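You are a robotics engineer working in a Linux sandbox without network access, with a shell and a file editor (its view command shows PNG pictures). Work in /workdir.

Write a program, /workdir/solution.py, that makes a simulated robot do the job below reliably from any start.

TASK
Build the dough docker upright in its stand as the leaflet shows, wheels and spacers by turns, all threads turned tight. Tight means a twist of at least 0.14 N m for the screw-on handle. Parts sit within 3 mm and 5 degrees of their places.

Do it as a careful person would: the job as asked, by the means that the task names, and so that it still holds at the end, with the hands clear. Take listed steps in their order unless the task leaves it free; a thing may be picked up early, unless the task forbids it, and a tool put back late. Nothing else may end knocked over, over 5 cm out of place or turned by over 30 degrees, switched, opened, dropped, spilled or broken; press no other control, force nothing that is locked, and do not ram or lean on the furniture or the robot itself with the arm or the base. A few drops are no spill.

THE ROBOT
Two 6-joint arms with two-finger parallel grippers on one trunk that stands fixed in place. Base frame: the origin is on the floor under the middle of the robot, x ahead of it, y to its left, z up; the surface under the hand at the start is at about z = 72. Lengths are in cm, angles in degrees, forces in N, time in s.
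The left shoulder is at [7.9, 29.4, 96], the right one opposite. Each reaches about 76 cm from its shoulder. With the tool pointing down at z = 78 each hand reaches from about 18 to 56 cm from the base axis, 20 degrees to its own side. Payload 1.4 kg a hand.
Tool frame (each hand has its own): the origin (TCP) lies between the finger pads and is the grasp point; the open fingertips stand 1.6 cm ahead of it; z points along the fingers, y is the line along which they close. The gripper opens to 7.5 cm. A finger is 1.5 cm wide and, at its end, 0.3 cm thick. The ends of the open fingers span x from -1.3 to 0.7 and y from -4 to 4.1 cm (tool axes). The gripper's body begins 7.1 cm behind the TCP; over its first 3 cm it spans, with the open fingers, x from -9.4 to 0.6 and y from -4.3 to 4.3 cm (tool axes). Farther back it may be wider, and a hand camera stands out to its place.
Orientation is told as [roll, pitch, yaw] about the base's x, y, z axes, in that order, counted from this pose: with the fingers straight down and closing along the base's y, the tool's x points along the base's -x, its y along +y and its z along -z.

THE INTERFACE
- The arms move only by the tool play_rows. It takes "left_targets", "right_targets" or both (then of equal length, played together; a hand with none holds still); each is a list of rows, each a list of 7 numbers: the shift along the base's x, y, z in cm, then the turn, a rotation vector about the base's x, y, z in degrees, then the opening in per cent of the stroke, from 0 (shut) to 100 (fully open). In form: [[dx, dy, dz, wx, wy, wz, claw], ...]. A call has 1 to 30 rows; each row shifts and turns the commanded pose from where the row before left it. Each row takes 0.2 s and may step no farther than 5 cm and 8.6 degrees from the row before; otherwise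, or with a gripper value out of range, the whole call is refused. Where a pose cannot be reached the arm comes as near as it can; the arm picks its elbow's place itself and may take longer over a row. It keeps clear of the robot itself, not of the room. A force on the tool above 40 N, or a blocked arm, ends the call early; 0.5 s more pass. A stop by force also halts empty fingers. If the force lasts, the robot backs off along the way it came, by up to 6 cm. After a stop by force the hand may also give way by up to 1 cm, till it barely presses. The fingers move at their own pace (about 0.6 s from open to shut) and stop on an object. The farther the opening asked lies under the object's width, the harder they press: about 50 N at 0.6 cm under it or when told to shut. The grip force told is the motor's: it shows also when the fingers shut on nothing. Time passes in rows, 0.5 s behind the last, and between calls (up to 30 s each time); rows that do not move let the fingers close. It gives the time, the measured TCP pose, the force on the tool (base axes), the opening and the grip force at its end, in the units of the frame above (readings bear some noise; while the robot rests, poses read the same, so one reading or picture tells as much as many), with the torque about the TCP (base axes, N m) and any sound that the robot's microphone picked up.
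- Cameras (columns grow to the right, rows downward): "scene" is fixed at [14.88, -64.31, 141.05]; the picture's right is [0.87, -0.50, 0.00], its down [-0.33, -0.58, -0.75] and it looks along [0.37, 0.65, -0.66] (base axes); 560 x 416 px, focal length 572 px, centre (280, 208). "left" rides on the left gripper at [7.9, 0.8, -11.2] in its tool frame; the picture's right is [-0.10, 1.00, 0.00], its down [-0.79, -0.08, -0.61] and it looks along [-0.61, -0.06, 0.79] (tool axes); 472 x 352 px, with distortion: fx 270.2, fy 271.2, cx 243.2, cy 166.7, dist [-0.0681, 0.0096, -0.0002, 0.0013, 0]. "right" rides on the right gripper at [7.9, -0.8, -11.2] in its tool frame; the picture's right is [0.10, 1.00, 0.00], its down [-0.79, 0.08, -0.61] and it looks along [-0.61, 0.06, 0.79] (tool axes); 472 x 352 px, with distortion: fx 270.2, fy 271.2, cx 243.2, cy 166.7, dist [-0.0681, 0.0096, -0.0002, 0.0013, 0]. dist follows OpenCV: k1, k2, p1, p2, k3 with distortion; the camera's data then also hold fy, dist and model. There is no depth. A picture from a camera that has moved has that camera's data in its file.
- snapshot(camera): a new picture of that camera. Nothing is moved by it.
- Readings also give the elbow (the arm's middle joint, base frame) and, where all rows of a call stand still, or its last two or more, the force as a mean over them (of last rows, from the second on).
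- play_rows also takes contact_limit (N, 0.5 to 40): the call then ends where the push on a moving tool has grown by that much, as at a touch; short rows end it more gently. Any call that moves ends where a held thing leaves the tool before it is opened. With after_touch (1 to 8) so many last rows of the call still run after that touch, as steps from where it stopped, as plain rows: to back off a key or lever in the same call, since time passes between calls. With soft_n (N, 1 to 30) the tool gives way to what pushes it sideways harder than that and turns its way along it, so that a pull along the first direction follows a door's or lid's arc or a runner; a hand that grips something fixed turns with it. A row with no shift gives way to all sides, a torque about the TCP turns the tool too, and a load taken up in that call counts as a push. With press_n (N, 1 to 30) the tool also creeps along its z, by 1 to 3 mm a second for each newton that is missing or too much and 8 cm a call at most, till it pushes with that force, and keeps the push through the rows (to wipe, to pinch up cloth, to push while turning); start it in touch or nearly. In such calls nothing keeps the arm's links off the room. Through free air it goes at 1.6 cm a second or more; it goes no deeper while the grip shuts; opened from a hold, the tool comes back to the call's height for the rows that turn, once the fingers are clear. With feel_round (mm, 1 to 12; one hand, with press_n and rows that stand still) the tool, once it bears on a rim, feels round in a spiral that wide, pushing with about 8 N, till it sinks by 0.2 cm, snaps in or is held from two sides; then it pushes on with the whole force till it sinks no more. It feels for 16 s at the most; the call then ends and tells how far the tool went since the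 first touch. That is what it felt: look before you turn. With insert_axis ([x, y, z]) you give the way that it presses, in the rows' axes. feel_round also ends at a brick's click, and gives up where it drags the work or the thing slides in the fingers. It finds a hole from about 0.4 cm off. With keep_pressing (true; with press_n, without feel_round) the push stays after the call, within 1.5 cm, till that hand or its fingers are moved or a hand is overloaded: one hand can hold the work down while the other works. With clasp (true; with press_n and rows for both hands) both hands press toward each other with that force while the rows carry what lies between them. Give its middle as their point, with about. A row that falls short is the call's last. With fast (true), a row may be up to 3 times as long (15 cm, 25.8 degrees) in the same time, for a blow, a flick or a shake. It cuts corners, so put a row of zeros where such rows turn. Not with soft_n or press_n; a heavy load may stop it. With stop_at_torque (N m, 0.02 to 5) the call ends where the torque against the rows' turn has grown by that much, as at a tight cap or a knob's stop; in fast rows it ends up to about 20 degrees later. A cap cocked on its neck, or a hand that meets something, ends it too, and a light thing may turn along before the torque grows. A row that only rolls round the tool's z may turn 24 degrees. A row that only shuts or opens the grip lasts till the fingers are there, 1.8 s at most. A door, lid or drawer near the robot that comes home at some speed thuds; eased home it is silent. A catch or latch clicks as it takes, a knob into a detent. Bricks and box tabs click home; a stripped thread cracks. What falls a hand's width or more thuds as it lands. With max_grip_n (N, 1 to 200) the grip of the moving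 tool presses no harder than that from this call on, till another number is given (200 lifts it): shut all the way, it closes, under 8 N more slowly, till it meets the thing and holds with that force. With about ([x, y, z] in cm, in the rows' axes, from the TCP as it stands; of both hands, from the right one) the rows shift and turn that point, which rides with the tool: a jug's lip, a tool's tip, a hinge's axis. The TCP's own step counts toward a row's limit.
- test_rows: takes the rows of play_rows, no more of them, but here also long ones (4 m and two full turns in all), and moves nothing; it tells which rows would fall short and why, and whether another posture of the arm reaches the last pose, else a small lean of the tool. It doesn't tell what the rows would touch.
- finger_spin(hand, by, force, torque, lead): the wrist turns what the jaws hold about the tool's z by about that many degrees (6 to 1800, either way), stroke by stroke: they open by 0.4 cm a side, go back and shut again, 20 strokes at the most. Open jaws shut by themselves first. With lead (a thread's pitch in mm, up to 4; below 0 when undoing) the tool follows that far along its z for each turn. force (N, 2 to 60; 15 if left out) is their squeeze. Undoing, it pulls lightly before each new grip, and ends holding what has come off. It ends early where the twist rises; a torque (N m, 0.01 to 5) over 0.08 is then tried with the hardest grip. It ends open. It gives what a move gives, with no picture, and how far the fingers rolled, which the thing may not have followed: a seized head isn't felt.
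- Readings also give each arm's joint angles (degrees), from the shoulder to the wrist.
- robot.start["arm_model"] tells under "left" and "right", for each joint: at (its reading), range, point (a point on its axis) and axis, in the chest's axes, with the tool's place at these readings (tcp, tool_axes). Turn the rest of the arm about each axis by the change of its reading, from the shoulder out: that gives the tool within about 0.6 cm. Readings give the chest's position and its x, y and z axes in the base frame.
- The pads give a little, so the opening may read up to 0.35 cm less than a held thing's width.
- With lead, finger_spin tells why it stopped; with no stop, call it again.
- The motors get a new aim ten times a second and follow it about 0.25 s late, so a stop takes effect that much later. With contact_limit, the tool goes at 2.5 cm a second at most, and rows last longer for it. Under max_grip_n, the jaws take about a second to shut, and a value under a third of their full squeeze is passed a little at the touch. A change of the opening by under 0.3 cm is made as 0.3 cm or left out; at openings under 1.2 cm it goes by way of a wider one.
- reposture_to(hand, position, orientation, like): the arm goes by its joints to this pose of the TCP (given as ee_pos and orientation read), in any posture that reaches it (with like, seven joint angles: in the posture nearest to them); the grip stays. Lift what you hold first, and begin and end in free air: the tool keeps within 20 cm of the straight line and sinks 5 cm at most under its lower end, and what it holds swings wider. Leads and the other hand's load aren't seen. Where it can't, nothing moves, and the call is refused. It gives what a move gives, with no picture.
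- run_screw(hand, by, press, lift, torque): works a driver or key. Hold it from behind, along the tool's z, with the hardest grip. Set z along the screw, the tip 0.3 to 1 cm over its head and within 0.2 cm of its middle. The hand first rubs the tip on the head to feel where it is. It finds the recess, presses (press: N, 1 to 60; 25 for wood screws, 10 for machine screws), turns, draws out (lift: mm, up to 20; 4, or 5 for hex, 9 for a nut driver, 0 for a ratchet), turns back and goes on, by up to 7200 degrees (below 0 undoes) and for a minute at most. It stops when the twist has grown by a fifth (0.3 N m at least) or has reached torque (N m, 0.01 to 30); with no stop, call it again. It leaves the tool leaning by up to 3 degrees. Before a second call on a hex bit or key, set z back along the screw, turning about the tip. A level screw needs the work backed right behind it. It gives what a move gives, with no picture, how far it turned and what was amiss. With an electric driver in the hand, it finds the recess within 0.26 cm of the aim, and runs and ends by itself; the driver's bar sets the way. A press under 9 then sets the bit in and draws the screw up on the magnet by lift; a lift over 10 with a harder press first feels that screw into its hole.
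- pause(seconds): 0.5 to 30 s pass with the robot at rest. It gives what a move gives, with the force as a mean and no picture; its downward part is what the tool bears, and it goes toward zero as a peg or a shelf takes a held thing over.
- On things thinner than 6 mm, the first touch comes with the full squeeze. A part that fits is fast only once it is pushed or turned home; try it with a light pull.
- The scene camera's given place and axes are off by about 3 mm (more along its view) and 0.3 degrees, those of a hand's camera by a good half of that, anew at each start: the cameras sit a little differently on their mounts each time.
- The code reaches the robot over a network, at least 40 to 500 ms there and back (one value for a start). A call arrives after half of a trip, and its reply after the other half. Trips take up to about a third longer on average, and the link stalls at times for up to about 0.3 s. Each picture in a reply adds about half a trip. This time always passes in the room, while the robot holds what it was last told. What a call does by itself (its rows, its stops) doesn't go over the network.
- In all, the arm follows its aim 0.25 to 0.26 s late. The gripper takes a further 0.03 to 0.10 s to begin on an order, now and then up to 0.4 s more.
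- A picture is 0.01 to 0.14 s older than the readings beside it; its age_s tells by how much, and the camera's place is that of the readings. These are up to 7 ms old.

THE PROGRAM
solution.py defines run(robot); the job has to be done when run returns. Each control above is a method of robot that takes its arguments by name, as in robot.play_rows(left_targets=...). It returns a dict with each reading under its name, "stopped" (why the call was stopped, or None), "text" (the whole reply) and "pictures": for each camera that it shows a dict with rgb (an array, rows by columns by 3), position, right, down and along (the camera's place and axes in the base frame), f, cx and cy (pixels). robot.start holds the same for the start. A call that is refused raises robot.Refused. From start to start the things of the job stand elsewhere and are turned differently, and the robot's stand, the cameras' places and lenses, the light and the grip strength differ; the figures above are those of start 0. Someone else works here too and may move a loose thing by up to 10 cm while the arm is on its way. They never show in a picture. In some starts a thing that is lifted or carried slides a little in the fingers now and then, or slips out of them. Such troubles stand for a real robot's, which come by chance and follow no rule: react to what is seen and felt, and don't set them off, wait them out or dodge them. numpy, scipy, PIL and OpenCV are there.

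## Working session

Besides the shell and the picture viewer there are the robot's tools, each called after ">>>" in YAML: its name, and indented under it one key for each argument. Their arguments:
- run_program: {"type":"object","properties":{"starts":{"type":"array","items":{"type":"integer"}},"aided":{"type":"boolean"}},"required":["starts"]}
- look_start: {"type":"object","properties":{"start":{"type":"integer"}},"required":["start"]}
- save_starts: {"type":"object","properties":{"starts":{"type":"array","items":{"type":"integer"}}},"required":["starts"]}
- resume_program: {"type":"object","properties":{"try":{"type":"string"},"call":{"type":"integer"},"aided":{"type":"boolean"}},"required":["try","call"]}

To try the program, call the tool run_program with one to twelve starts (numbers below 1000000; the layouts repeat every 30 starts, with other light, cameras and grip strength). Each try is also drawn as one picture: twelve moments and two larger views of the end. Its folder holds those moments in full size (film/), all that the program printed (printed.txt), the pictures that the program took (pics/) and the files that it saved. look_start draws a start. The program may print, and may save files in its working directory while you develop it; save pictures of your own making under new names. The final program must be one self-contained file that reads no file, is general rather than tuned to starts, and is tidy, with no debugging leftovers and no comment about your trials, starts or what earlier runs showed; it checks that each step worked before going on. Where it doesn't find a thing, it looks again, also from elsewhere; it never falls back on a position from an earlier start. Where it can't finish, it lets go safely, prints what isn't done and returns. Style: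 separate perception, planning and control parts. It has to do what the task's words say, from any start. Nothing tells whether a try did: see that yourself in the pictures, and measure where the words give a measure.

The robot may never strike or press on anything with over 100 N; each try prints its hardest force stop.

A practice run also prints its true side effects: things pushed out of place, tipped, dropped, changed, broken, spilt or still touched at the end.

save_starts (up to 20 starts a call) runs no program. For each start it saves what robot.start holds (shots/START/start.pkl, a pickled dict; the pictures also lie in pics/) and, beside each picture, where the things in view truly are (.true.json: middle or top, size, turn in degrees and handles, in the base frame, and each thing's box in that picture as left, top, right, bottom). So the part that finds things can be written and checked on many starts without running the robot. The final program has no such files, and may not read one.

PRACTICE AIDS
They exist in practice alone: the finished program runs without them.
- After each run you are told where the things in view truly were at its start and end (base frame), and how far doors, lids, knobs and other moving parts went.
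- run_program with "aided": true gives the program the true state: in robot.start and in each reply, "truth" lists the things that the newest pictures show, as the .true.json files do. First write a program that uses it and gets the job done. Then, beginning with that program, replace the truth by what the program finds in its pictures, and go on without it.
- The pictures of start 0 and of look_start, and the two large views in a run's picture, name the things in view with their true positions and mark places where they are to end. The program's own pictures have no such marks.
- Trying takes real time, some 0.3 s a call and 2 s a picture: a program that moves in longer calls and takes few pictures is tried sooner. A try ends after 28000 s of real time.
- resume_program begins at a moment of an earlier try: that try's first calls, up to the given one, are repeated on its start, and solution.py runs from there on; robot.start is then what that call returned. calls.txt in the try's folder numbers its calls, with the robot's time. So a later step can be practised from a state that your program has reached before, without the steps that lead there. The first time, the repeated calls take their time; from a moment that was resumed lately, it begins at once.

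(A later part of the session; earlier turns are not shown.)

>>> run_program:
  starts: [439,445,448,449,424,429,431,434,437,442,444,447]
  aided: false

```text
start 439: the program ran to its end; ended at 923 s after 596 calls; force stops 0; side effects: none; picture: runs/036_start439/film.png
truly, at the start (base frame, cm): docker stand middle [42.9, 4.3, 74.6], turned 43.0 degrees; docker spindle middle [40.8, -30.1, 83.9], turned -87.0 degrees; spiked wheel middle [30.7, 21.7, 73.9], turned -6.0 degrees; red spacer middle [51.5, -33.0, 73.5], turned -87.0 degrees; spiked wheel middle [31.3, 36.1, 73.9], turned -40.0 degrees; red spacer middle [36.1, -10.0, 73.5], turned -119.0 degrees; spiked wheel middle [51.5, 41.9, 73.9], turned 167.0 degrees; red spacer middle [33.1, -26.1, 73.5], turned -110.0 degrees; spiked wheel middle [43.2, 35.9, 73.9], turned -29.0 degrees; red spacer middle [46.7, -30.2, 73.5], turned -178.0 degrees; spiked wheel middle [42.9, 23.6, 73.9], turned -34.0 degrees; screw-on handle middle [50.9, -13.0, 74.2], turned 123.0 degrees; spiked wheel board middle [39.4, 31.7, 72.5], turned -90.0 degrees; docker parts board middle [38.5, -23.2, 73.7], turned -87.0 degrees
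truly, at the end (base frame, cm): docker stand middle [42.9, 4.3, 74.6], turned 42.0 degrees; docker spindle middle [42.9, 4.3, 84.1], turned -50.0 degrees; spiked wheel middle [42.9, 4.3, 92.6], turned 31.0 degrees; red spacer middle [42.9, 4.3, 82.9], turned -43.0 degrees; spiked wheel middle [42.9, 4.3, 89.8], turned -36.0 degrees; red spacer middle [42.9, 4.3, 88.4], turned -126.0 degrees; spiked wheel middle [42.9, 4.3, 81.5], turned 114.0 degrees; red spacer middle [42.9, 4.3, 91.2], turned -116.0 degrees; spiked wheel middle [42.9, 4.3, 87.0], turned -76.0 degrees; red spacer middle [42.9, 4.3, 85.7], turned -131.0 degrees; spiked wheel middle [42.9, 4.3, 84.3], turned -66.0 degrees; screw-on handle middle [42.9, 4.3, 97.5], turned -89.0 degrees; spiked wheel board middle [39.4, 31.6, 72.5], turned -90.0 degrees; docker parts board middle [38.5, -23.2, 73.7], turned -87.0 degrees; red towel middle [44.9, 60.2, 74.2], its own corners [[40.6, 49.7, 74.6], [53.8, 53.7, 72.3], [45.9, 56.4, 78.0], [35.0, 71.0, 72.3]], 19% lying open

start 445: the program ran to its end; ended at 979 s after 610 calls; force stops 0; side effects: none; picture: runs/036_start445/film.png
truly, at the start (base frame, cm): docker stand middle [42.8, 6.0, 74.6], turned 5.0 degrees; docker spindle middle [43.0, -33.0, 83.9], turned -89.0 degrees; spiked wheel middle [28.1, 19.7, 73.5], turned 14.0 degrees; red spacer middle [51.8, -33.9, 73.5], turned -149.0 degrees; spiked wheel middle [28.2, 35.5, 73.9], turned 2.0 degrees; red spacer middle [35.8, -12.8, 73.5], turned -71.0 degrees; spiked wheel middle [56.2, 37.8, 73.6], turned 69.0 degrees; red spacer middle [28.3, -29.1, 73.5], turned 19.0 degrees; spiked wheel middle [37.4, 33.4, 73.9], turned 144.0 degrees; red spacer middle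 [47.3, -31.2, 73.5], turned -79.0 degrees; spiked wheel middle [42.3, 21.1, 73.9], turned 1.0 degrees; screw-on handle middle [28.8, -15.3, 74.2], turned 158.0 degrees; spiked wheel board middle [39.1, 34.2, 72.5], turned -92.0 degrees; docker parts board middle [40.9, -26.0, 73.7], turned -89.0 degrees
truly, at the end (base frame, cm): docker stand middle [42.8, 5.9, 74.6], turned 5.0 degrees; docker spindle middle [42.8, 5.9, 84.1], turned 3.0 degrees; spiked wheel middle [42.7, 5.9, 87.0], turned 65.0 degrees; red spacer middle [42.7, 5.9, 85.7], turned -97.0 degrees; spiked wheel middle [42.7, 5.9, 89.8], turned -136.0 degrees; red spacer middle [42.7, 5.9, 82.9], turned -63.0 degrees; spiked wheel middle [42.7, 5.9, 92.6], turned 40.0 degrees; red spacer middle [42.7, 5.9, 91.2], turned 144.0 degrees; spiked wheel middle [42.8, 5.9, 84.3], turned 98.0 degrees; red spacer middle [42.7, 5.9, 88.4], turned -49.0 degrees; spiked wheel middle [42.8, 5.9, 81.5], turned -16.0 degrees; screw-on handle middle [42.8, 5.9, 97.5], turned -95.0 degrees; spiked wheel board middle [39.1, 34.2, 72.5], turned -92.0 degrees; docker parts board middle [40.9, -26.0, 73.7], turned -89.0 degrees; red towel middle [44.9, 60.2, 74.2], its own corners [[40.6, 49.7, 74.6], [53.8, 53.7, 72.3], [45.9, 56.4, 78.0], [35.0, 71.0, 72.3]], 19% lying open

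start 448: the program ran to its end; ended at 1094 s after 592 calls; force stops 0; side effects: none; picture: runs/036_start448/film.png
truly, at the start (base frame, cm): docker stand middle [35.1, 2.3, 74.6], turned -89.0 degrees; docker spindle middle [36.7, -33.6, 83.9], turned -87.0 degrees; spiked wheel middle [30.2, 20.3, 73.9], turned -116.0 degrees; red spacer middle [45.1, -37.0, 73.5], turned 55.0 degrees; spiked wheel middle [28.6, 34.2, 73.9], turned -173.0 degrees; red spacer middle [33.6, -16.5, 73.5], turned 86.0 degrees; spiked wheel middle [50.4, 37.4, 73.9], turned -60.0 degrees; red spacer middle [22.8, -26.4, 73.5], turned 101.0 degrees; spiked wheel middle [42.6, 30.7, 73.9], turned -46.0 degrees; red spacer middle [49.9, -29.7, 73.5], turned 143.0 degrees; spiked wheel middle [40.9, 18.9, 73.9], turned -178.0 degrees; screw-on handle middle [37.1, -28.8, 74.2], turned 157.0 degrees; docker parts board middle [34.3, -26.7, 73.7], turned -87.0 degrees; spiked wheel board middle [39.2, 28.6, 72.5], turned -88.0 degrees; docker leaflet middle [67.6, -10.3, 85.3], turned -84.0 degrees
truly, at the end (base frame, cm): docker stand middle [35.1, 2.3, 74.6], turned -89.0 degrees; docker spindle middle [35.1, 2.3, 84.1], turned -2.0 degrees; spiked wheel middle [35.0, 2.3, 89.8], turned -78.0 degrees; red spacer middle [35.0, 2.3, 82.9], turned 116.0 degrees; spiked wheel middle [35.0, 2.3, 92.6], turned -146.0 degrees; red spacer middle [35.0, 2.3, 88.4], turned 66.0 degrees; spiked wheel middle [35.0, 2.3, 84.3], turned -110.0 degrees; red spacer middle [35.0, 2.3, 91.2], turned 89.0 degrees; spiked wheel middle [35.0, 2.3, 87.0], turned -93.0 degrees; red spacer middle [35.0, 2.3, 85.7], turned -169.0 degrees; spiked wheel middle [35.0, 2.3,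 81.5], turned 152.0 degrees; screw-on handle middle [35.1, 2.3, 97.5], turned -92.0 degrees; docker parts board middle [34.3, -26.8, 73.7], turned -87.0 degrees; spiked wheel board middle [39.2, 28.6, 72.5], turned -88.0 degrees; red towel middle [39.9, 55.2, 74.2], its own corners [[35.6, 44.7, 74.6], [48.8, 48.7, 72.3], [40.9, 51.4, 78.0], [30.0, 66.0, 72.3]], 19% lying open
the spacer hangs on the shoulder of the spindle.

start 449: the program ran to its end; ended at 1006 s after 634 calls; force stops 0; side effects: none; picture: runs/036_start449/film.png
truly, at the start (base frame, cm): docker stand middle [48.1, 2.3, 74.6], turned -130.0 degrees; docker spindle middle [44.9, -37.7, 83.9], turned -94.0 degrees; spiked wheel middle [42.5, 17.5, 73.9], turned 108.0 degrees; red spacer middle [48.9, -38.1, 73.5], turned 167.0 degrees; spiked wheel middle [35.8, 30.4, 73.9], turned 20.0 degrees; red spacer middle [42.7, -16.3, 73.1], turned -122.0 degrees; spiked wheel middle [59.6, 35.5, 73.9], turned 33.0 degrees; red spacer middle [32.0, -30.4, 73.5], turned -11.0 degrees; spiked wheel middle [47.6, 27.6, 73.9], turned 98.0 degrees; red spacer middle [55.6, -35.4, 73.5], turned -94.0 degrees; spiked wheel middle [52.9, 17.9, 73.9], turned 7.0 degrees; screw-on handle middle [34.1, -35.2, 74.2], turned -32.0 degrees; spiked wheel board middle [45.5, 29.0, 72.5], turned -90.0 degrees; docker parts board middle [43.4, -30.5, 73.7], turned -94.0 degrees
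truly, at the end (base frame, cm): docker stand middle [48.1, 2.3, 74.6], turned -130.0 degrees; docker spindle middle [48.1, 2.3, 84.1], turned -42.0 degrees; spiked wheel middle [48.0, 2.3, 87.0], turned 85.0 degrees; red spacer middle [48.1, 2.3, 91.2], turned -171.0 degrees; spiked wheel middle [48.1, 2.3, 92.6], turned 19.0 degrees; red spacer middle [48.0, 2.3, 85.7], turned 178.0 degrees; spiked wheel middle [48.1, 2.3, 81.5], turned -4.0 degrees; red spacer middle [48.0, 2.3, 88.4], turned 114.0 degrees; spiked wheel middle [48.0, 2.3, 84.3], turned 65.0 degrees; red spacer middle [48.0, 2.3, 82.9], turned -56.0 degrees; spiked wheel middle [48.1, 2.3, 89.8], turned -12.0 degrees; screw-on handle middle [48.1, 2.3, 97.5], turned -102.0 degrees; spiked wheel board middle [45.5, 29.0, 72.5], turned -90.0 degrees; docker parts board middle [43.6, -30.6, 73.7], turned -94.0 degrees; red towel middle [49.9, 55.2, 74.2], its own corners [[45.6, 44.7, 74.6], [58.8, 48.7, 72.3], [50.9, 51.4, 78.0], [40.0, 65.9, 72.3]], 19% lying open
the fingers did not get hold of the spacer.
no grasp fits the spacer.

start 424: the program ran to its end; ended at 918 s after 582 calls; force stops 0; side effects: none; picture: runs/036_start424/film.png
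truly, at the start (base frame, cm): docker stand middle [40.6, -12.1, 74.6], turned -125.0 degrees; docker spindle middle [42.5, -46.0, 83.9], turned -90.0 degrees; spiked wheel middle [40.9, 4.9, 73.9], turned 168.0 degrees; red spacer middle [51.4, -49.9, 73.5], turned 14.0 degrees; spiked wheel middle [37.1, 19.9, 73.9], turned -73.0 degrees; red spacer middle [31.2, -31.8, 73.5], turned -147.0 degrees; spiked wheel middle [56.7, 28.9, 73.9], turned 175.0 degrees; red spacer middle [28.7, -40.7, 73.5], turned 159.0 degrees; spiked wheel middle [45.3, 24.9, 73.9], turned -75.0 degrees; red spacer middle [52.6, -45.5, 73.5], turned 149.0 degrees; spiked wheel middle [46.9, 15.2, 73.9], turned -171.0 degrees; screw-on handle middle [39.5, -29.2, 74.2], turned 35.0 degrees; red towel middle [44.9, 45.2, 74.2], its own corners [[40.6, 34.7, 74.6], [53.7, 38.7, 72.3], [45.9, 41.4, 78.0], [35.0, 56.0, 72.3]], 19% lying open; spiked wheel board middle [43.2, 18.3, 72.5], turned -87.0 degrees; docker parts board middle [40.5, -39.0, 73.7], turned -90.0 degrees
truly, at the end (base frame, cm): docker stand middle [40.6, -12.1, 74.6], turned -125.0 degrees; docker spindle middle [40.6, -12.1, 84.1], turned -37.0 degrees; spiked wheel middle [40.6, -12.1, 81.5], turned 144.0 degrees; red spacer middle [40.6, -12.1, 85.7], turned 54.0 degrees; spiked wheel middle [40.6, -12.1, 87.0], turned -109.0 degrees; red spacer middle [40.6, -12.1, 91.2], turned -174.0 degrees; spiked wheel middle [40.6, -12.1, 89.8], turned 121.0 degrees; red spacer middle [40.6, -12.1, 88.4], turned -93.0 degrees; spiked wheel middle [40.6, -12.1, 92.6], turned -120.0 degrees; red spacer middle [40.6, -12.1, 82.9], turned -168.0 degrees; spiked wheel middle [40.6, -12.1, 84.3], turned 149.0 degrees; screw-on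 handle middle [40.6, -12.1, 97.5], turned -109.0 degrees; docker parts board middle [40.5, -39.0, 73.7], turned -90.0 degrees; red towel middle [44.9, 45.2, 74.2], its own corners [[40.6, 34.7, 74.6], [53.7, 38.7, 72.3], [45.9, 41.4, 78.0], [35.0, 56.0, 72.3]], 19% lying open; spiked wheel board middle [43.2, 18.3, 72.5], turned -87.0 degrees

start 429: the program ran to its end; ended at 1004 s after 651 calls; force stops 0; side effects: none; picture: runs/036_start429/film.png
truly, at the start (base frame, cm): docker stand middle [38.7, 5.0, 74.6], turned 49.0 degrees; docker spindle middle [37.5, -31.0, 83.9], turned -90.0 degrees; spiked wheel middle [30.9, 20.9, 73.9], turned 59.0 degrees; red spacer middle [48.0, -34.5, 73.5], turned -90.0 degrees; spiked wheel middle [26.1, 30.1, 73.9], turned -34.0 degrees; red spacer middle [31.8, -11.2, 73.5], turned 91.0 degrees; spiked wheel middle [48.5, 39.2, 73.9], turned 72.0 degrees; red spacer middle [23.2, -27.3, 73.5], turned -93.0 degrees; spiked wheel middle [42.0, 28.4, 73.9], turned 101.0 degrees; red spacer middle [45.5, -29.9, 73.5], turned -169.0 degrees; spiked wheel middle [40.5, 19.4, 73.6], turned -25.0 degrees; screw-on handle middle [25.2, -11.8, 74.2], turned 43.0 degrees; docker parts board middle [35.5, -24.0, 73.7], turned -90.0 degrees; docker leaflet middle [63.9, -8.5, 85.3], turned -87.0 degrees; spiked wheel board middle [35.0, 34.0, 72.5], turned -90.0 degrees
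truly, at the end (base frame, cm): docker stand middle [38.7, 5.0, 74.6], turned 49.0 degrees; docker spindle middle [38.7, 5.0, 84.1], turned -44.0 degrees; spiked wheel middle [38.7, 5.0, 89.8], turned 101.0 degrees; red spacer middle [38.7, 5.0, 82.9], turned -35.0 degrees; spiked wheel middle [38.7, 5.0, 92.6], turned -144.0 degrees; red spacer middle [38.7, 5.0, 88.4], turned 128.0 degrees; spiked wheel middle [38.7, 5.0, 81.5], turned 28.0 degrees; red spacer middle [38.7, 5.0, 91.2], turned -141.0 degrees; spiked wheel middle [38.7, 5.0, 84.3], turned 69.0 degrees; red spacer middle [38.7, 5.0, 85.7], turned -125.0 degrees; spiked wheel middle [38.7, 5.0, 87.0], turned -4.0 degrees; screw-on handle middle [38.7, 5.0, 97.5], turned 92.0 degrees; spiked wheel board middle [35.0, 34.0, 72.5], turned -90.0 degrees; docker parts board middle [35.5, -24.0, 73.7], turned -90.0 degrees; red towel middle [39.9, 60.2, 74.2], its own corners [[35.6, 49.7, 74.6], [48.8, 53.7, 72.3], [40.9, 56.4, 78.0], [30.0, 71.0, 72.3]], 19% lying open
the fingers did not get hold of the spacer.

start 431: the program ran to its end; ended at 967 s after 572 calls; force stops 0; side effects: none; picture: runs/036_start431/film.png
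truly, at the start (base frame, cm): docker stand middle [30.1, 9.6, 74.6], turned -119.0 degrees; docker spindle middle [34.7, -25.5, 83.9], turned -92.0 degrees; spiked wheel middle [29.5, 25.9, 73.9], turned 56.0 degrees; red spacer middle [45.1, -29.3, 73.5], turned -92.0 degrees; spiked wheel middle [28.5, 40.9, 73.9], turned 37.0 degrees; red spacer middle [25.6, -6.9, 73.5], turned -26.0 degrees; spiked wheel middle [50.0, 45.5, 73.9], turned -59.0 degrees; red spacer middle [26.8, -18.6, 73.5], turned 138.0 degrees; spiked wheel middle [40.5, 42.2, 73.9], turned 7.0 degrees; red spacer middle [45.3, -22.8, 73.5], turned -92.0 degrees; spiked wheel middle [40.6, 31.9, 73.9], turned 174.0 degrees; screw-on handle middle [41.1, -26.0, 74.2], turned 62.0 degrees; docker parts board middle [32.9, -18.4, 73.7], turned -92.0 degrees; spiked wheel board middle [38.9, 36.4, 72.5], turned -87.0 degrees; docker leaflet middle [63.8, -5.6, 85.3], turned -96.0 degrees
truly, at the end (base frame, cm): docker stand middle [30.0, 9.6, 74.6], turned -119.0 degrees; docker spindle middle [30.1, 9.6, 84.1], turned -30.0 degrees; spiked wheel middle [30.0, 9.6, 92.6], turned -46.0 degrees; red spacer middle [30.0, 9.6, 82.9], turned -43.0 degrees; spiked wheel middle [30.0, 9.6, 89.8], turned -94.0 degrees; red spacer middle [30.0, 9.6, 85.7], turned -38.0 degrees; spiked wheel middle [30.0, 9.6, 84.3], turned -124.0 degrees; red spacer middle [30.0, 9.6, 91.2], turned 110.0 degrees; spiked wheel middle [30.0, 9.6, 87.0], turned -50.0 degrees; red spacer middle [30.0, 9.6, 88.4], turned -45.0 degrees; spiked wheel middle [30.0, 9.6, 81.5], turned 128.0 degrees; screw-on handle middle [30.1, 9.6, 97.5], turned -69.0 degrees; spiked wheel board middle [38.9, 36.4, 72.5], turned -87.0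 degrees; docker parts board middle [32.9, -18.4, 73.7], turned -92.0 degrees; red towel middle [39.9, 65.2, 74.2], its own corners [[35.6, 54.7, 74.6], [48.8, 58.7, 72.3], [40.9, 61.4, 78.0], [30.0, 76.0, 72.3]], 19% lying open

start 434: the program ran to its end; ended at 903 s after 607 calls; force stops 0; side effects: none; picture: runs/036_start434/film.png
truly, at the start (base frame, cm): docker stand middle [35.7, -5.8, 74.6], turned -177.0 degrees; docker spindle middle [36.9, -35.5, 83.9], turned -90.0 degrees; spiked wheel middle [26.9, 14.4, 73.5], turned 104.0 degrees; red spacer middle [45.1, -39.0, 73.5], turned 176.0 degrees; spiked wheel middle [25.5, 29.9, 73.9], turned 51.0 degrees; red spacer middle [22.2, -16.6, 73.5], turned 108.0 degrees; spiked wheel middle [52.5, 39.5, 73.6], turned -94.0 degrees; red spacer middle [26.5, -28.5, 73.5], turned 4.0 degrees; spiked wheel middle [35.6, 31.1, 73.9], turned -167.0 degrees; red spacer middle [48.3, -31.0, 73.5], turned 14.0 degrees; spiked wheel middle [45.0, 21.1, 73.9], turned 169.0 degrees; screw-on handle middle [30.9, -29.7, 74.2], turned 129.0 degrees; spiked wheel board middle [35.5, 29.0, 72.5], turned -90.0 degrees; docker parts board middle [34.9, -28.5, 73.7], turned -90.0 degrees; docker leaflet middle [67.0, -19.9, 85.3], turned -96.0 degrees
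truly, at the end (base frame, cm): docker stand middle [35.7, -5.8, 74.6], turned -177.0 degrees; docker spindle middle [35.7, -5.8, 84.1], turned -89.0 degrees; spiked wheel middle [35.8, -5.9, 87.0], turned 118.0 degrees; red spacer middle [35.8, -5.9, 85.7], turned -142.0 degrees; spiked wheel middle [35.8, -5.8, 92.6], turned 84.0 degrees; red spacer middle [35.8, -5.8, 88.4], turned 77.0 degrees; spiked wheel middle [35.8, -5.8, 84.3], turned -150.0 degrees; red spacer middle [35.8, -5.8, 91.2], turned 149.0 degrees; spiked wheel middle [35.8, -5.8, 89.8], turned 140.0 degrees; red spacer middle [35.8, -5.8, 82.9], turned 48.0 degrees; spiked wheel middle [35.8, -5.9, 81.5], turned 119.0 degrees; screw-on handle middle [35.7, -5.8, 97.5], turned -100.0 degrees; docker parts board middle [34.9, -28.5, 73.7], turned -90.0 degrees; spiked wheel board middle [35.5, 29.0, 72.5], turned -90.0 degrees; red towel middle [39.9, 55.2, 74.2], its own corners [[35.6, 44.7, 74.6], [48.8, 48.7, 72.3], [40.9, 51.4, 78.0], [30.0, 66.0, 72.3]], 19% lying open; docker leaflet middle [67.0, -19.9, 85.3], turned -96.0 degrees

start 437: the program ran to its end; ended at 1087 s after 591 calls; force stops 0; side effects: none; picture: runs/036_start437/film.png
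truly, at the start (base frame, cm): docker stand middle [31.3, 0.4, 74.6], turned 96.0 degrees; docker spindle middle [36.6, -30.9, 83.9], turned -90.0 degrees; spiked wheel middle [33.8, 20.6, 73.9], turned 18.0 degrees; red spacer middle [47.1, -34.3, 73.5], turned -90.0 degrees; spiked wheel middle [27.2, 30.5, 73.9], turned 112.0 degrees; red spacer middle [28.7, -13.8, 73.5], turned -109.0 degrees; spiked wheel middle [49.3, 39.9, 73.9], turned 99.0 degrees; red spacer middle [21.8, -22.9, 73.5], turned 129.0 degrees; spiked wheel middle [42.0, 30.0, 73.9], turned 169.0 degrees; red spacer middle [47.9, -29.1, 73.5], turned 22.0 degrees; spiked wheel middle [44.3, 18.6, 73.6], turned -118.0 degrees; screw-on handle middle [31.5, -30.9, 74.2], turned -94.0 degrees; docker parts board middle [34.5, -23.9, 73.7], turned -90.0 degrees; docker leaflet middle [65.0, -18.8, 85.3], turned -83.0 degrees; spiked wheel board middle [37.8, 32.4, 72.5], turned -82.0 degrees
truly, at the end (base frame, cm): docker stand middle [31.3, 0.4, 74.6], turned 96.0 degrees; docker spindle middle [31.3, 0.4, 84.1], turned 3.0 degrees; spiked wheel middle [31.3, 0.4, 89.8], turned -18.0 degrees; red spacer middle [31.3, 0.4, 82.9], turned -37.0 degrees; spiked wheel middle [31.3, 0.5, 92.6], turned -33.0 degrees; red spacer middle [31.3, 0.4, 88.4], turned -99.0 degrees; spiked wheel middle [31.3, 0.4, 84.3], turned 40.0 degrees; red spacer middle [31.3, 0.4, 91.2], turned 138.0 degrees; spiked wheel middle [31.3, 0.4, 81.5], turned 125.0 degrees; red spacer middle [31.3, 0.5, 85.7], turned 73.0 degrees; spiked wheel middle [31.3, 0.5, 87.0], turned -110.0 degrees; screw-on handle middle [31.3, 0.4, 97.5], turned -86.0 degrees; docker parts board middle [34.4, -23.8, 73.7], turned -89.0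 degrees; spiked wheel board middle [37.8, 32.4, 72.5], turned -82.0 degrees; red towel middle [39.9, 60.2, 74.2], its own corners [[35.6, 49.7, 74.6], [48.8, 53.7, 72.3], [40.9, 56.4, 78.0], [30.0, 71.0, 72.3]], 19% lying open; docker leaflet middle [65.0, -18.8, 85.3], turned -83.0 degrees

start 442: the program ran to its end; ended at 832 s after 572 calls; force stops 0; side effects: none; picture: runs/036_start442/film.png
truly, at the start (base frame, cm): docker stand middle [37.0, 4.0, 74.6], turned 148.0 degrees; docker spindle middle [36.9, -32.4, 83.9], turned -93.0 degrees; spiked wheel middle [29.0, 18.3, 73.9], turned 180.0 degrees; red spacer middle [47.5, -31.4, 73.5], turned 178.0 degrees; spiked wheel middle [28.0, 34.6, 73.9], turned 170.0 degrees; red spacer middle [31.3, -19.5, 73.5], turned 123.0 degrees; spiked wheel middle [47.0, 37.5, 73.9], turned -62.0 degrees; red spacer middle [30.4, -25.5, 73.5], turned 155.0 degrees; spiked wheel middle [39.0, 31.0, 73.9], turned -48.0 degrees; red spacer middle [40.5, -28.5, 73.5], turned -77.0 degrees; spiked wheel middle [39.0, 21.0, 73.9], turned -34.0 degrees; screw-on handle middle [38.3, -14.5, 74.2], turned 95.0 degrees; docker parts board middle [35.3, -25.3, 73.7], turned -93.0 degrees; spiked wheel board middle [35.5, 29.0, 72.5], turned -90.0 degrees; docker leaflet middle [67.4, -14.7, 85.3], turned -97.0 degrees
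truly, at the end (base frame, cm): docker stand middle [37.0, 4.0, 74.6], turned 148.0 degrees; docker spindle middle [37.0, 4.0, 84.1], turned -33.0 degrees; spiked wheel middle [37.1, 4.0, 89.8], turned -132.0 degrees; red spacer middle [37.0, 3.9, 82.9], turned -136.0 degrees; spiked wheel middle [37.1, 4.0, 92.6], turned 31.0 degrees; red spacer middle [37.1, 3.9, 88.4], turned 89.0 degrees; spiked wheel middle [37.1, 3.9, 84.3], turned -114.0 degrees; red spacer middle [37.1, 4.0, 91.2], turned 118.0 degrees; spiked wheel middle [37.1, 3.9, 87.0], turned -95.0 degrees; red spacer middle [37.1, 3.9, 85.7], turned -78.0 degrees; spiked wheel middle [37.0, 3.9, 81.5], turned -64.0 degrees; screw-on handle middle [37.0, 4.0, 97.5], turned -84.0 degrees; spiked wheel board middle [35.5, 29.0, 72.5], turned -90.0 degrees; docker parts board middle [35.3, -25.3, 73.7], turned -93.0 degrees; red towel middle [39.9, 55.2, 74.2], its own corners [[35.6, 44.7, 74.6], [48.8, 48.7, 72.3], [40.9, 51.4, 78.0], [30.0, 66.0, 72.3]], 19% lying open

start 444: the program ran to its end; ended at 1183 s after 586 calls; force stops 0; side effects: none; picture: runs/036_start444/film.png
truly, at the start (base frame, cm): docker stand middle [37.9, -6.7, 74.6], turned -70.0 degrees; docker spindle middle [40.6, -41.9, 83.9], turned -96.0 degrees; spiked wheel middle [35.5, 9.2, 73.5], turned 3.0 degrees; red spacer middle [53.4, -42.8, 73.5], turned -46.0 degrees; spiked wheel middle [35.9, 21.9, 73.9], turned 180.0 degrees; red spacer middle [37.7, -22.4, 73.5], turned 136.0 degrees; spiked wheel middle [53.0, 29.2, 73.9], turned 86.0 degrees; red spacer middle [35.4, -31.3, 73.5], turned -93.0 degrees; spiked wheel middle [43.3, 24.8, 73.9], turned -75.0 degrees; red spacer middle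 [45.7, -37.0, 73.5], turned -86.0 degrees; spiked wheel middle [45.3, 9.2, 73.5], turned 159.0 degrees; screw-on handle middle [27.2, -34.9, 74.2], turned -65.0 degrees; red towel middle [44.9, 50.2, 74.2], its own corners [[40.6, 39.7, 74.6], [53.8, 43.7, 72.3], [45.9, 46.4, 78.0], [35.0, 61.0, 72.3]], 19% lying open; spiked wheel board middle [40.5, 24.0, 72.5], turned -90.0 degrees; docker parts board middle [39.3, -34.7, 73.7], turned -96.0 degrees
truly, at the end (base frame, cm): docker stand middle [29.3, -6.0, 74.6], turned -69.0 degrees; docker spindle middle [29.3, -6.0, 84.1], turned -69.0 degrees; spiked wheel middle [29.3, -5.9, 89.8], turned 11.0 degrees; red spacer middle [29.3, -5.9, 85.7], turned 13.0 degrees; spiked wheel middle [29.3, -5.9, 87.0], turned 142.0 degrees; red spacer middle [29.3, -5.9, 88.4], turned 164.0 degrees; spiked wheel middle [29.3, -6.0, 81.5], turned 31.0 degrees; red spacer middle [29.3, -5.9, 91.2], turned -42.0 degrees; spiked wheel middle [29.3, -6.0, 84.3], turned -122.0 degrees; red spacer middle [29.3, -6.0, 82.9], turned -31.0 degrees; spiked wheel middle [29.3, -6.0, 92.6], turned 161.0 degrees; screw-on handle middle [29.3, -6.0, 97.5], turned -179.0 degrees; docker parts board middle [39.3, -34.7, 73.7], turned -96.0 degrees; spiked wheel board middle [40.5, 24.0, 72.5], turned -90.0 degrees; red towel middle [44.9, 50.2, 74.2], its own corners [[40.6, 39.7, 74.6], [53.8, 43.7, 72.3], [45.9, 46.4, 78.0], [35.0, 61.0, 72.3]], 19% lying open

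start 447: the program ran to its end; ended at 849 s after 574 calls; force stops 0; side effects: none; picture: runs/036_start447/film.png
truly, at the start (base frame, cm): docker stand middle [36.0, -7.6, 74.6], turned -67.0 degrees; docker spindle middle [37.4, -43.2, 83.9], turned -87.0 degrees; spiked wheel middle [28.5, 14.6, 73.9], turned -90.0 degrees; red spacer middle [43.0, -43.3, 73.5], turned -112.0 degrees; spiked wheel middle [31.1, 23.6, 73.9], turned -12.0 degrees; red spacer middle [28.9, -22.5, 73.1], turned 15.0 degrees; spiked wheel middle [51.5, 30.9, 73.9], turned -122.0 degrees; red spacer middle [35.5, -35.9, 73.5], turned -170.0 degrees; spiked wheel middle [41.5, 24.1, 73.9], turned -38.0 degrees; red spacer middle [48.7, -38.8, 73.5], turned 20.0 degrees; spiked wheel middle [49.7, 11.0, 73.9], turned -5.0 degrees; screw-on handle middle [35.2, -31.6, 74.2], turned -42.0 degrees; docker parts board middle [35.0, -36.3, 73.7], turned -87.0 degrees; spiked wheel board middle [38.4, 21.5, 72.5], turned -80.0 degrees; docker leaflet middle [67.3, -30.1, 85.3], turned -103.0 degrees
truly, at the end (base frame, cm): docker stand middle [35.9, -7.6, 74.6], turned -68.0 degrees; docker spindle middle [35.9, -7.6, 84.1], turned -70.0 degrees; spiked wheel middle [36.0, -7.6, 89.8], turned -117.0 degrees; red spacer middle [36.0, -7.6, 85.7], turned -70.0 degrees; spiked wheel middle [36.0, -7.6, 92.6], turned -118.0 degrees; red spacer middle [36.0, -7.6, 88.4], turned -25.0 degrees; spiked wheel middle [36.0, -7.6, 87.0], turned 176.0 degrees; red spacer middle [36.0, -7.6, 91.2], turned 168.0 degrees; spiked wheel middle [36.0, -7.6, 84.3], turned -75.0 degrees; red spacer middle [36.0, -7.6, 82.9], turned 63.0 degrees; spiked wheel middle [36.0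, -7.6, 81.5], turned -34.0 degrees; screw-on handle middle [35.9, -7.6, 97.5], turned -100.0 degrees; docker parts board middle [35.0, -36.3, 73.7], turned -87.0 degrees; spiked wheel board middle [38.4, 21.5, 72.5], turned -80.0 degrees; red towel middle [39.9, 50.2, 74.2], its own corners [[35.6, 39.7, 74.6], [48.8, 43.7, 72.3], [40.9, 46.4, 78.0], [30.0, 61.0, 72.3]], 19% lying open; docker leaflet middle [67.3, -30.1, 85.3], turned -103.0 degrees
```

View /workdir/runs/036_start444/film.png

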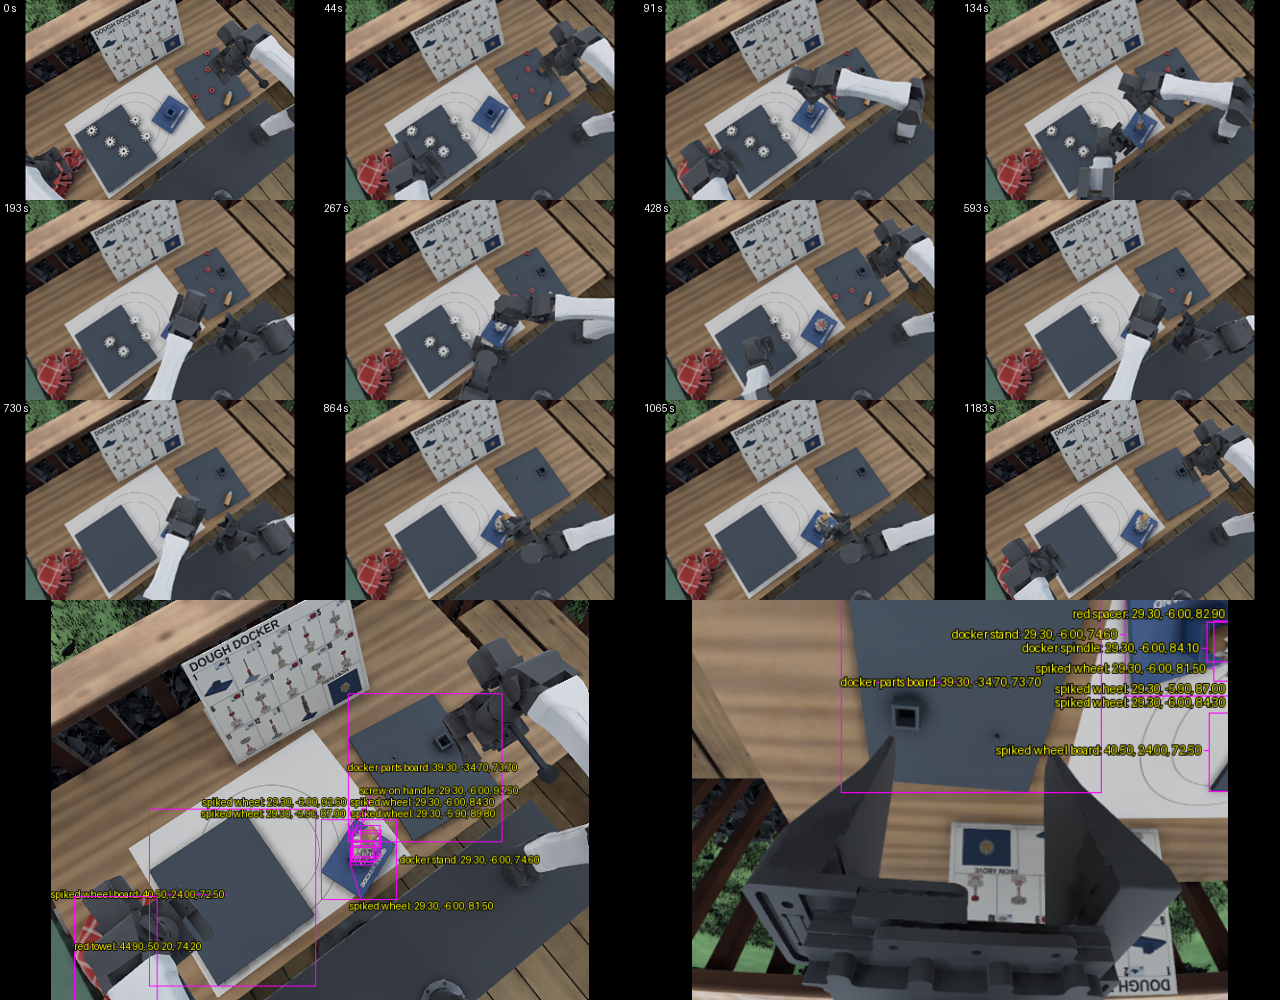

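```bash
cd /workdir && ls runs/036_start444/pics | grep png | head -60 | tr '\n' ' '; sed -n 1,60p runs/036_start444/calls.txt | cut -c1-60 | awk '{printf "%s | ", $0} NR%3==0{print ""}'
```

```text
000_left.png 000_right.png 000_scene.png 010_right.png 013_right.png 016_right.png 020_left.png 023_left.png 025_left.png 029_left.png 032_left.png 036_right.png 038_right.png 042_right.png 046_right.png 050_right.png 054_right.png 056_right.png 060_left.png 062_left.png 067_right.png 070_left.png 072_left.png 073_right.png 075_left.png 078_left.png 081_left.png 084_left.png 086_left.png 089_left.png 091_left.png 095_right.png 100_left.png 104_left.png 107_left.png 111_left.png 113_left.png 116_right.png 119_right.png 120_left.png 125_right.png 127_left.png 129_right.png 130_left.png 132_right.png 134_right.png 138_left.png 143_right.png 147_right.png 151_right.png 154_right.png 157_right.png 159_left.png 162_left.png 163_right.png 166_left.png 167_right.png 170_left.png 171_right.png 173_left.png 1 0.9 s reposture_to | 2 2.9 s play_rows | 3 4.0 s reposture_to | 
4 5.2 s play_rows | 5 8.0 s play_rows | 6 9.4 s play_rows | 
7 12.9 s play_rows | 8 13.3 s snapshot | 9 23.7 s play_rows | 
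10 24.1 s snapshot | 11 30.3 s play_rows | 12 30.8 s snapshot | 
13 34.7 s play_rows | 14 38.1 s play_rows | 15 38.6 s snapshot | 
16 43.6 s play_rows | 17 44.0 s snapshot | 18 46.7 s play_rows | 
19 47.2 s snapshot | 20 49.5 s play_rows | 21 53.3 s play_rows | 
22 53.7 s snapshot | 23 57.4 s play_rows | 24 57.9 s snapshot | 
25 60.9 s play_rows | 26 64.1 s play_rows | 27 64.6 s snapshot | 
28 68.7 s play_rows | 29 69.2 s snapshot | 30 71.7 s play_rows | 
31 74.2 s play_rows | 32 74.7 s snapshot | 33 77.2 s play_rows | 
34 78.5 s play_rows | 35 79.0 s snapshot | 36 80.4 s play_rows | 
37 81.6 s play_rows | 38 82.0 s snapshot | 39 83.8 s play_rows | 
40 85.8 s play_rows | 41 86.2 s snapshot | 42 90.3 s play_rows | 
43 90.8 s snapshot | 44 98.6 s play_rows | 45 99.1 s snapshot | 
46 103.5 s play_rows | 47 103.9 s snapshot | 48 111.3 s play_rows | 
49 113.5 s play_rows | 50 113.9 s snapshot | 51 120.7 s play_rows | 
52 121.1 s snapshot | 53 123.4 s play_rows | 54 123.8 s snapshot | 
55 124.6 s snapshot | 56 126.7 s play_rows | 57 127.1 s snapshot | 
58 128.7 s play_rows | 59 129.2 s snapshot | 60 130.8 s play_rows | 
```

```bash
cd /workdir && python3 - <<'E'
import cv2,numpy as np,json
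fs=['054_right','056_right','060_left','062_left','067_right','070_left']
ims=[]
for f in fs:
    im=cv2.imread(f'runs/036_start444/pics/{f}.png'); cv2.putText(im,f,(5,15),0,.5,(0,255,255),1); ims.append(im)
cv2.imwrite('v/a.png',np.vstack([np.hstack(ims[:3]),np.hstack(ims[3:])]))
E
```

```text
(no output)
```

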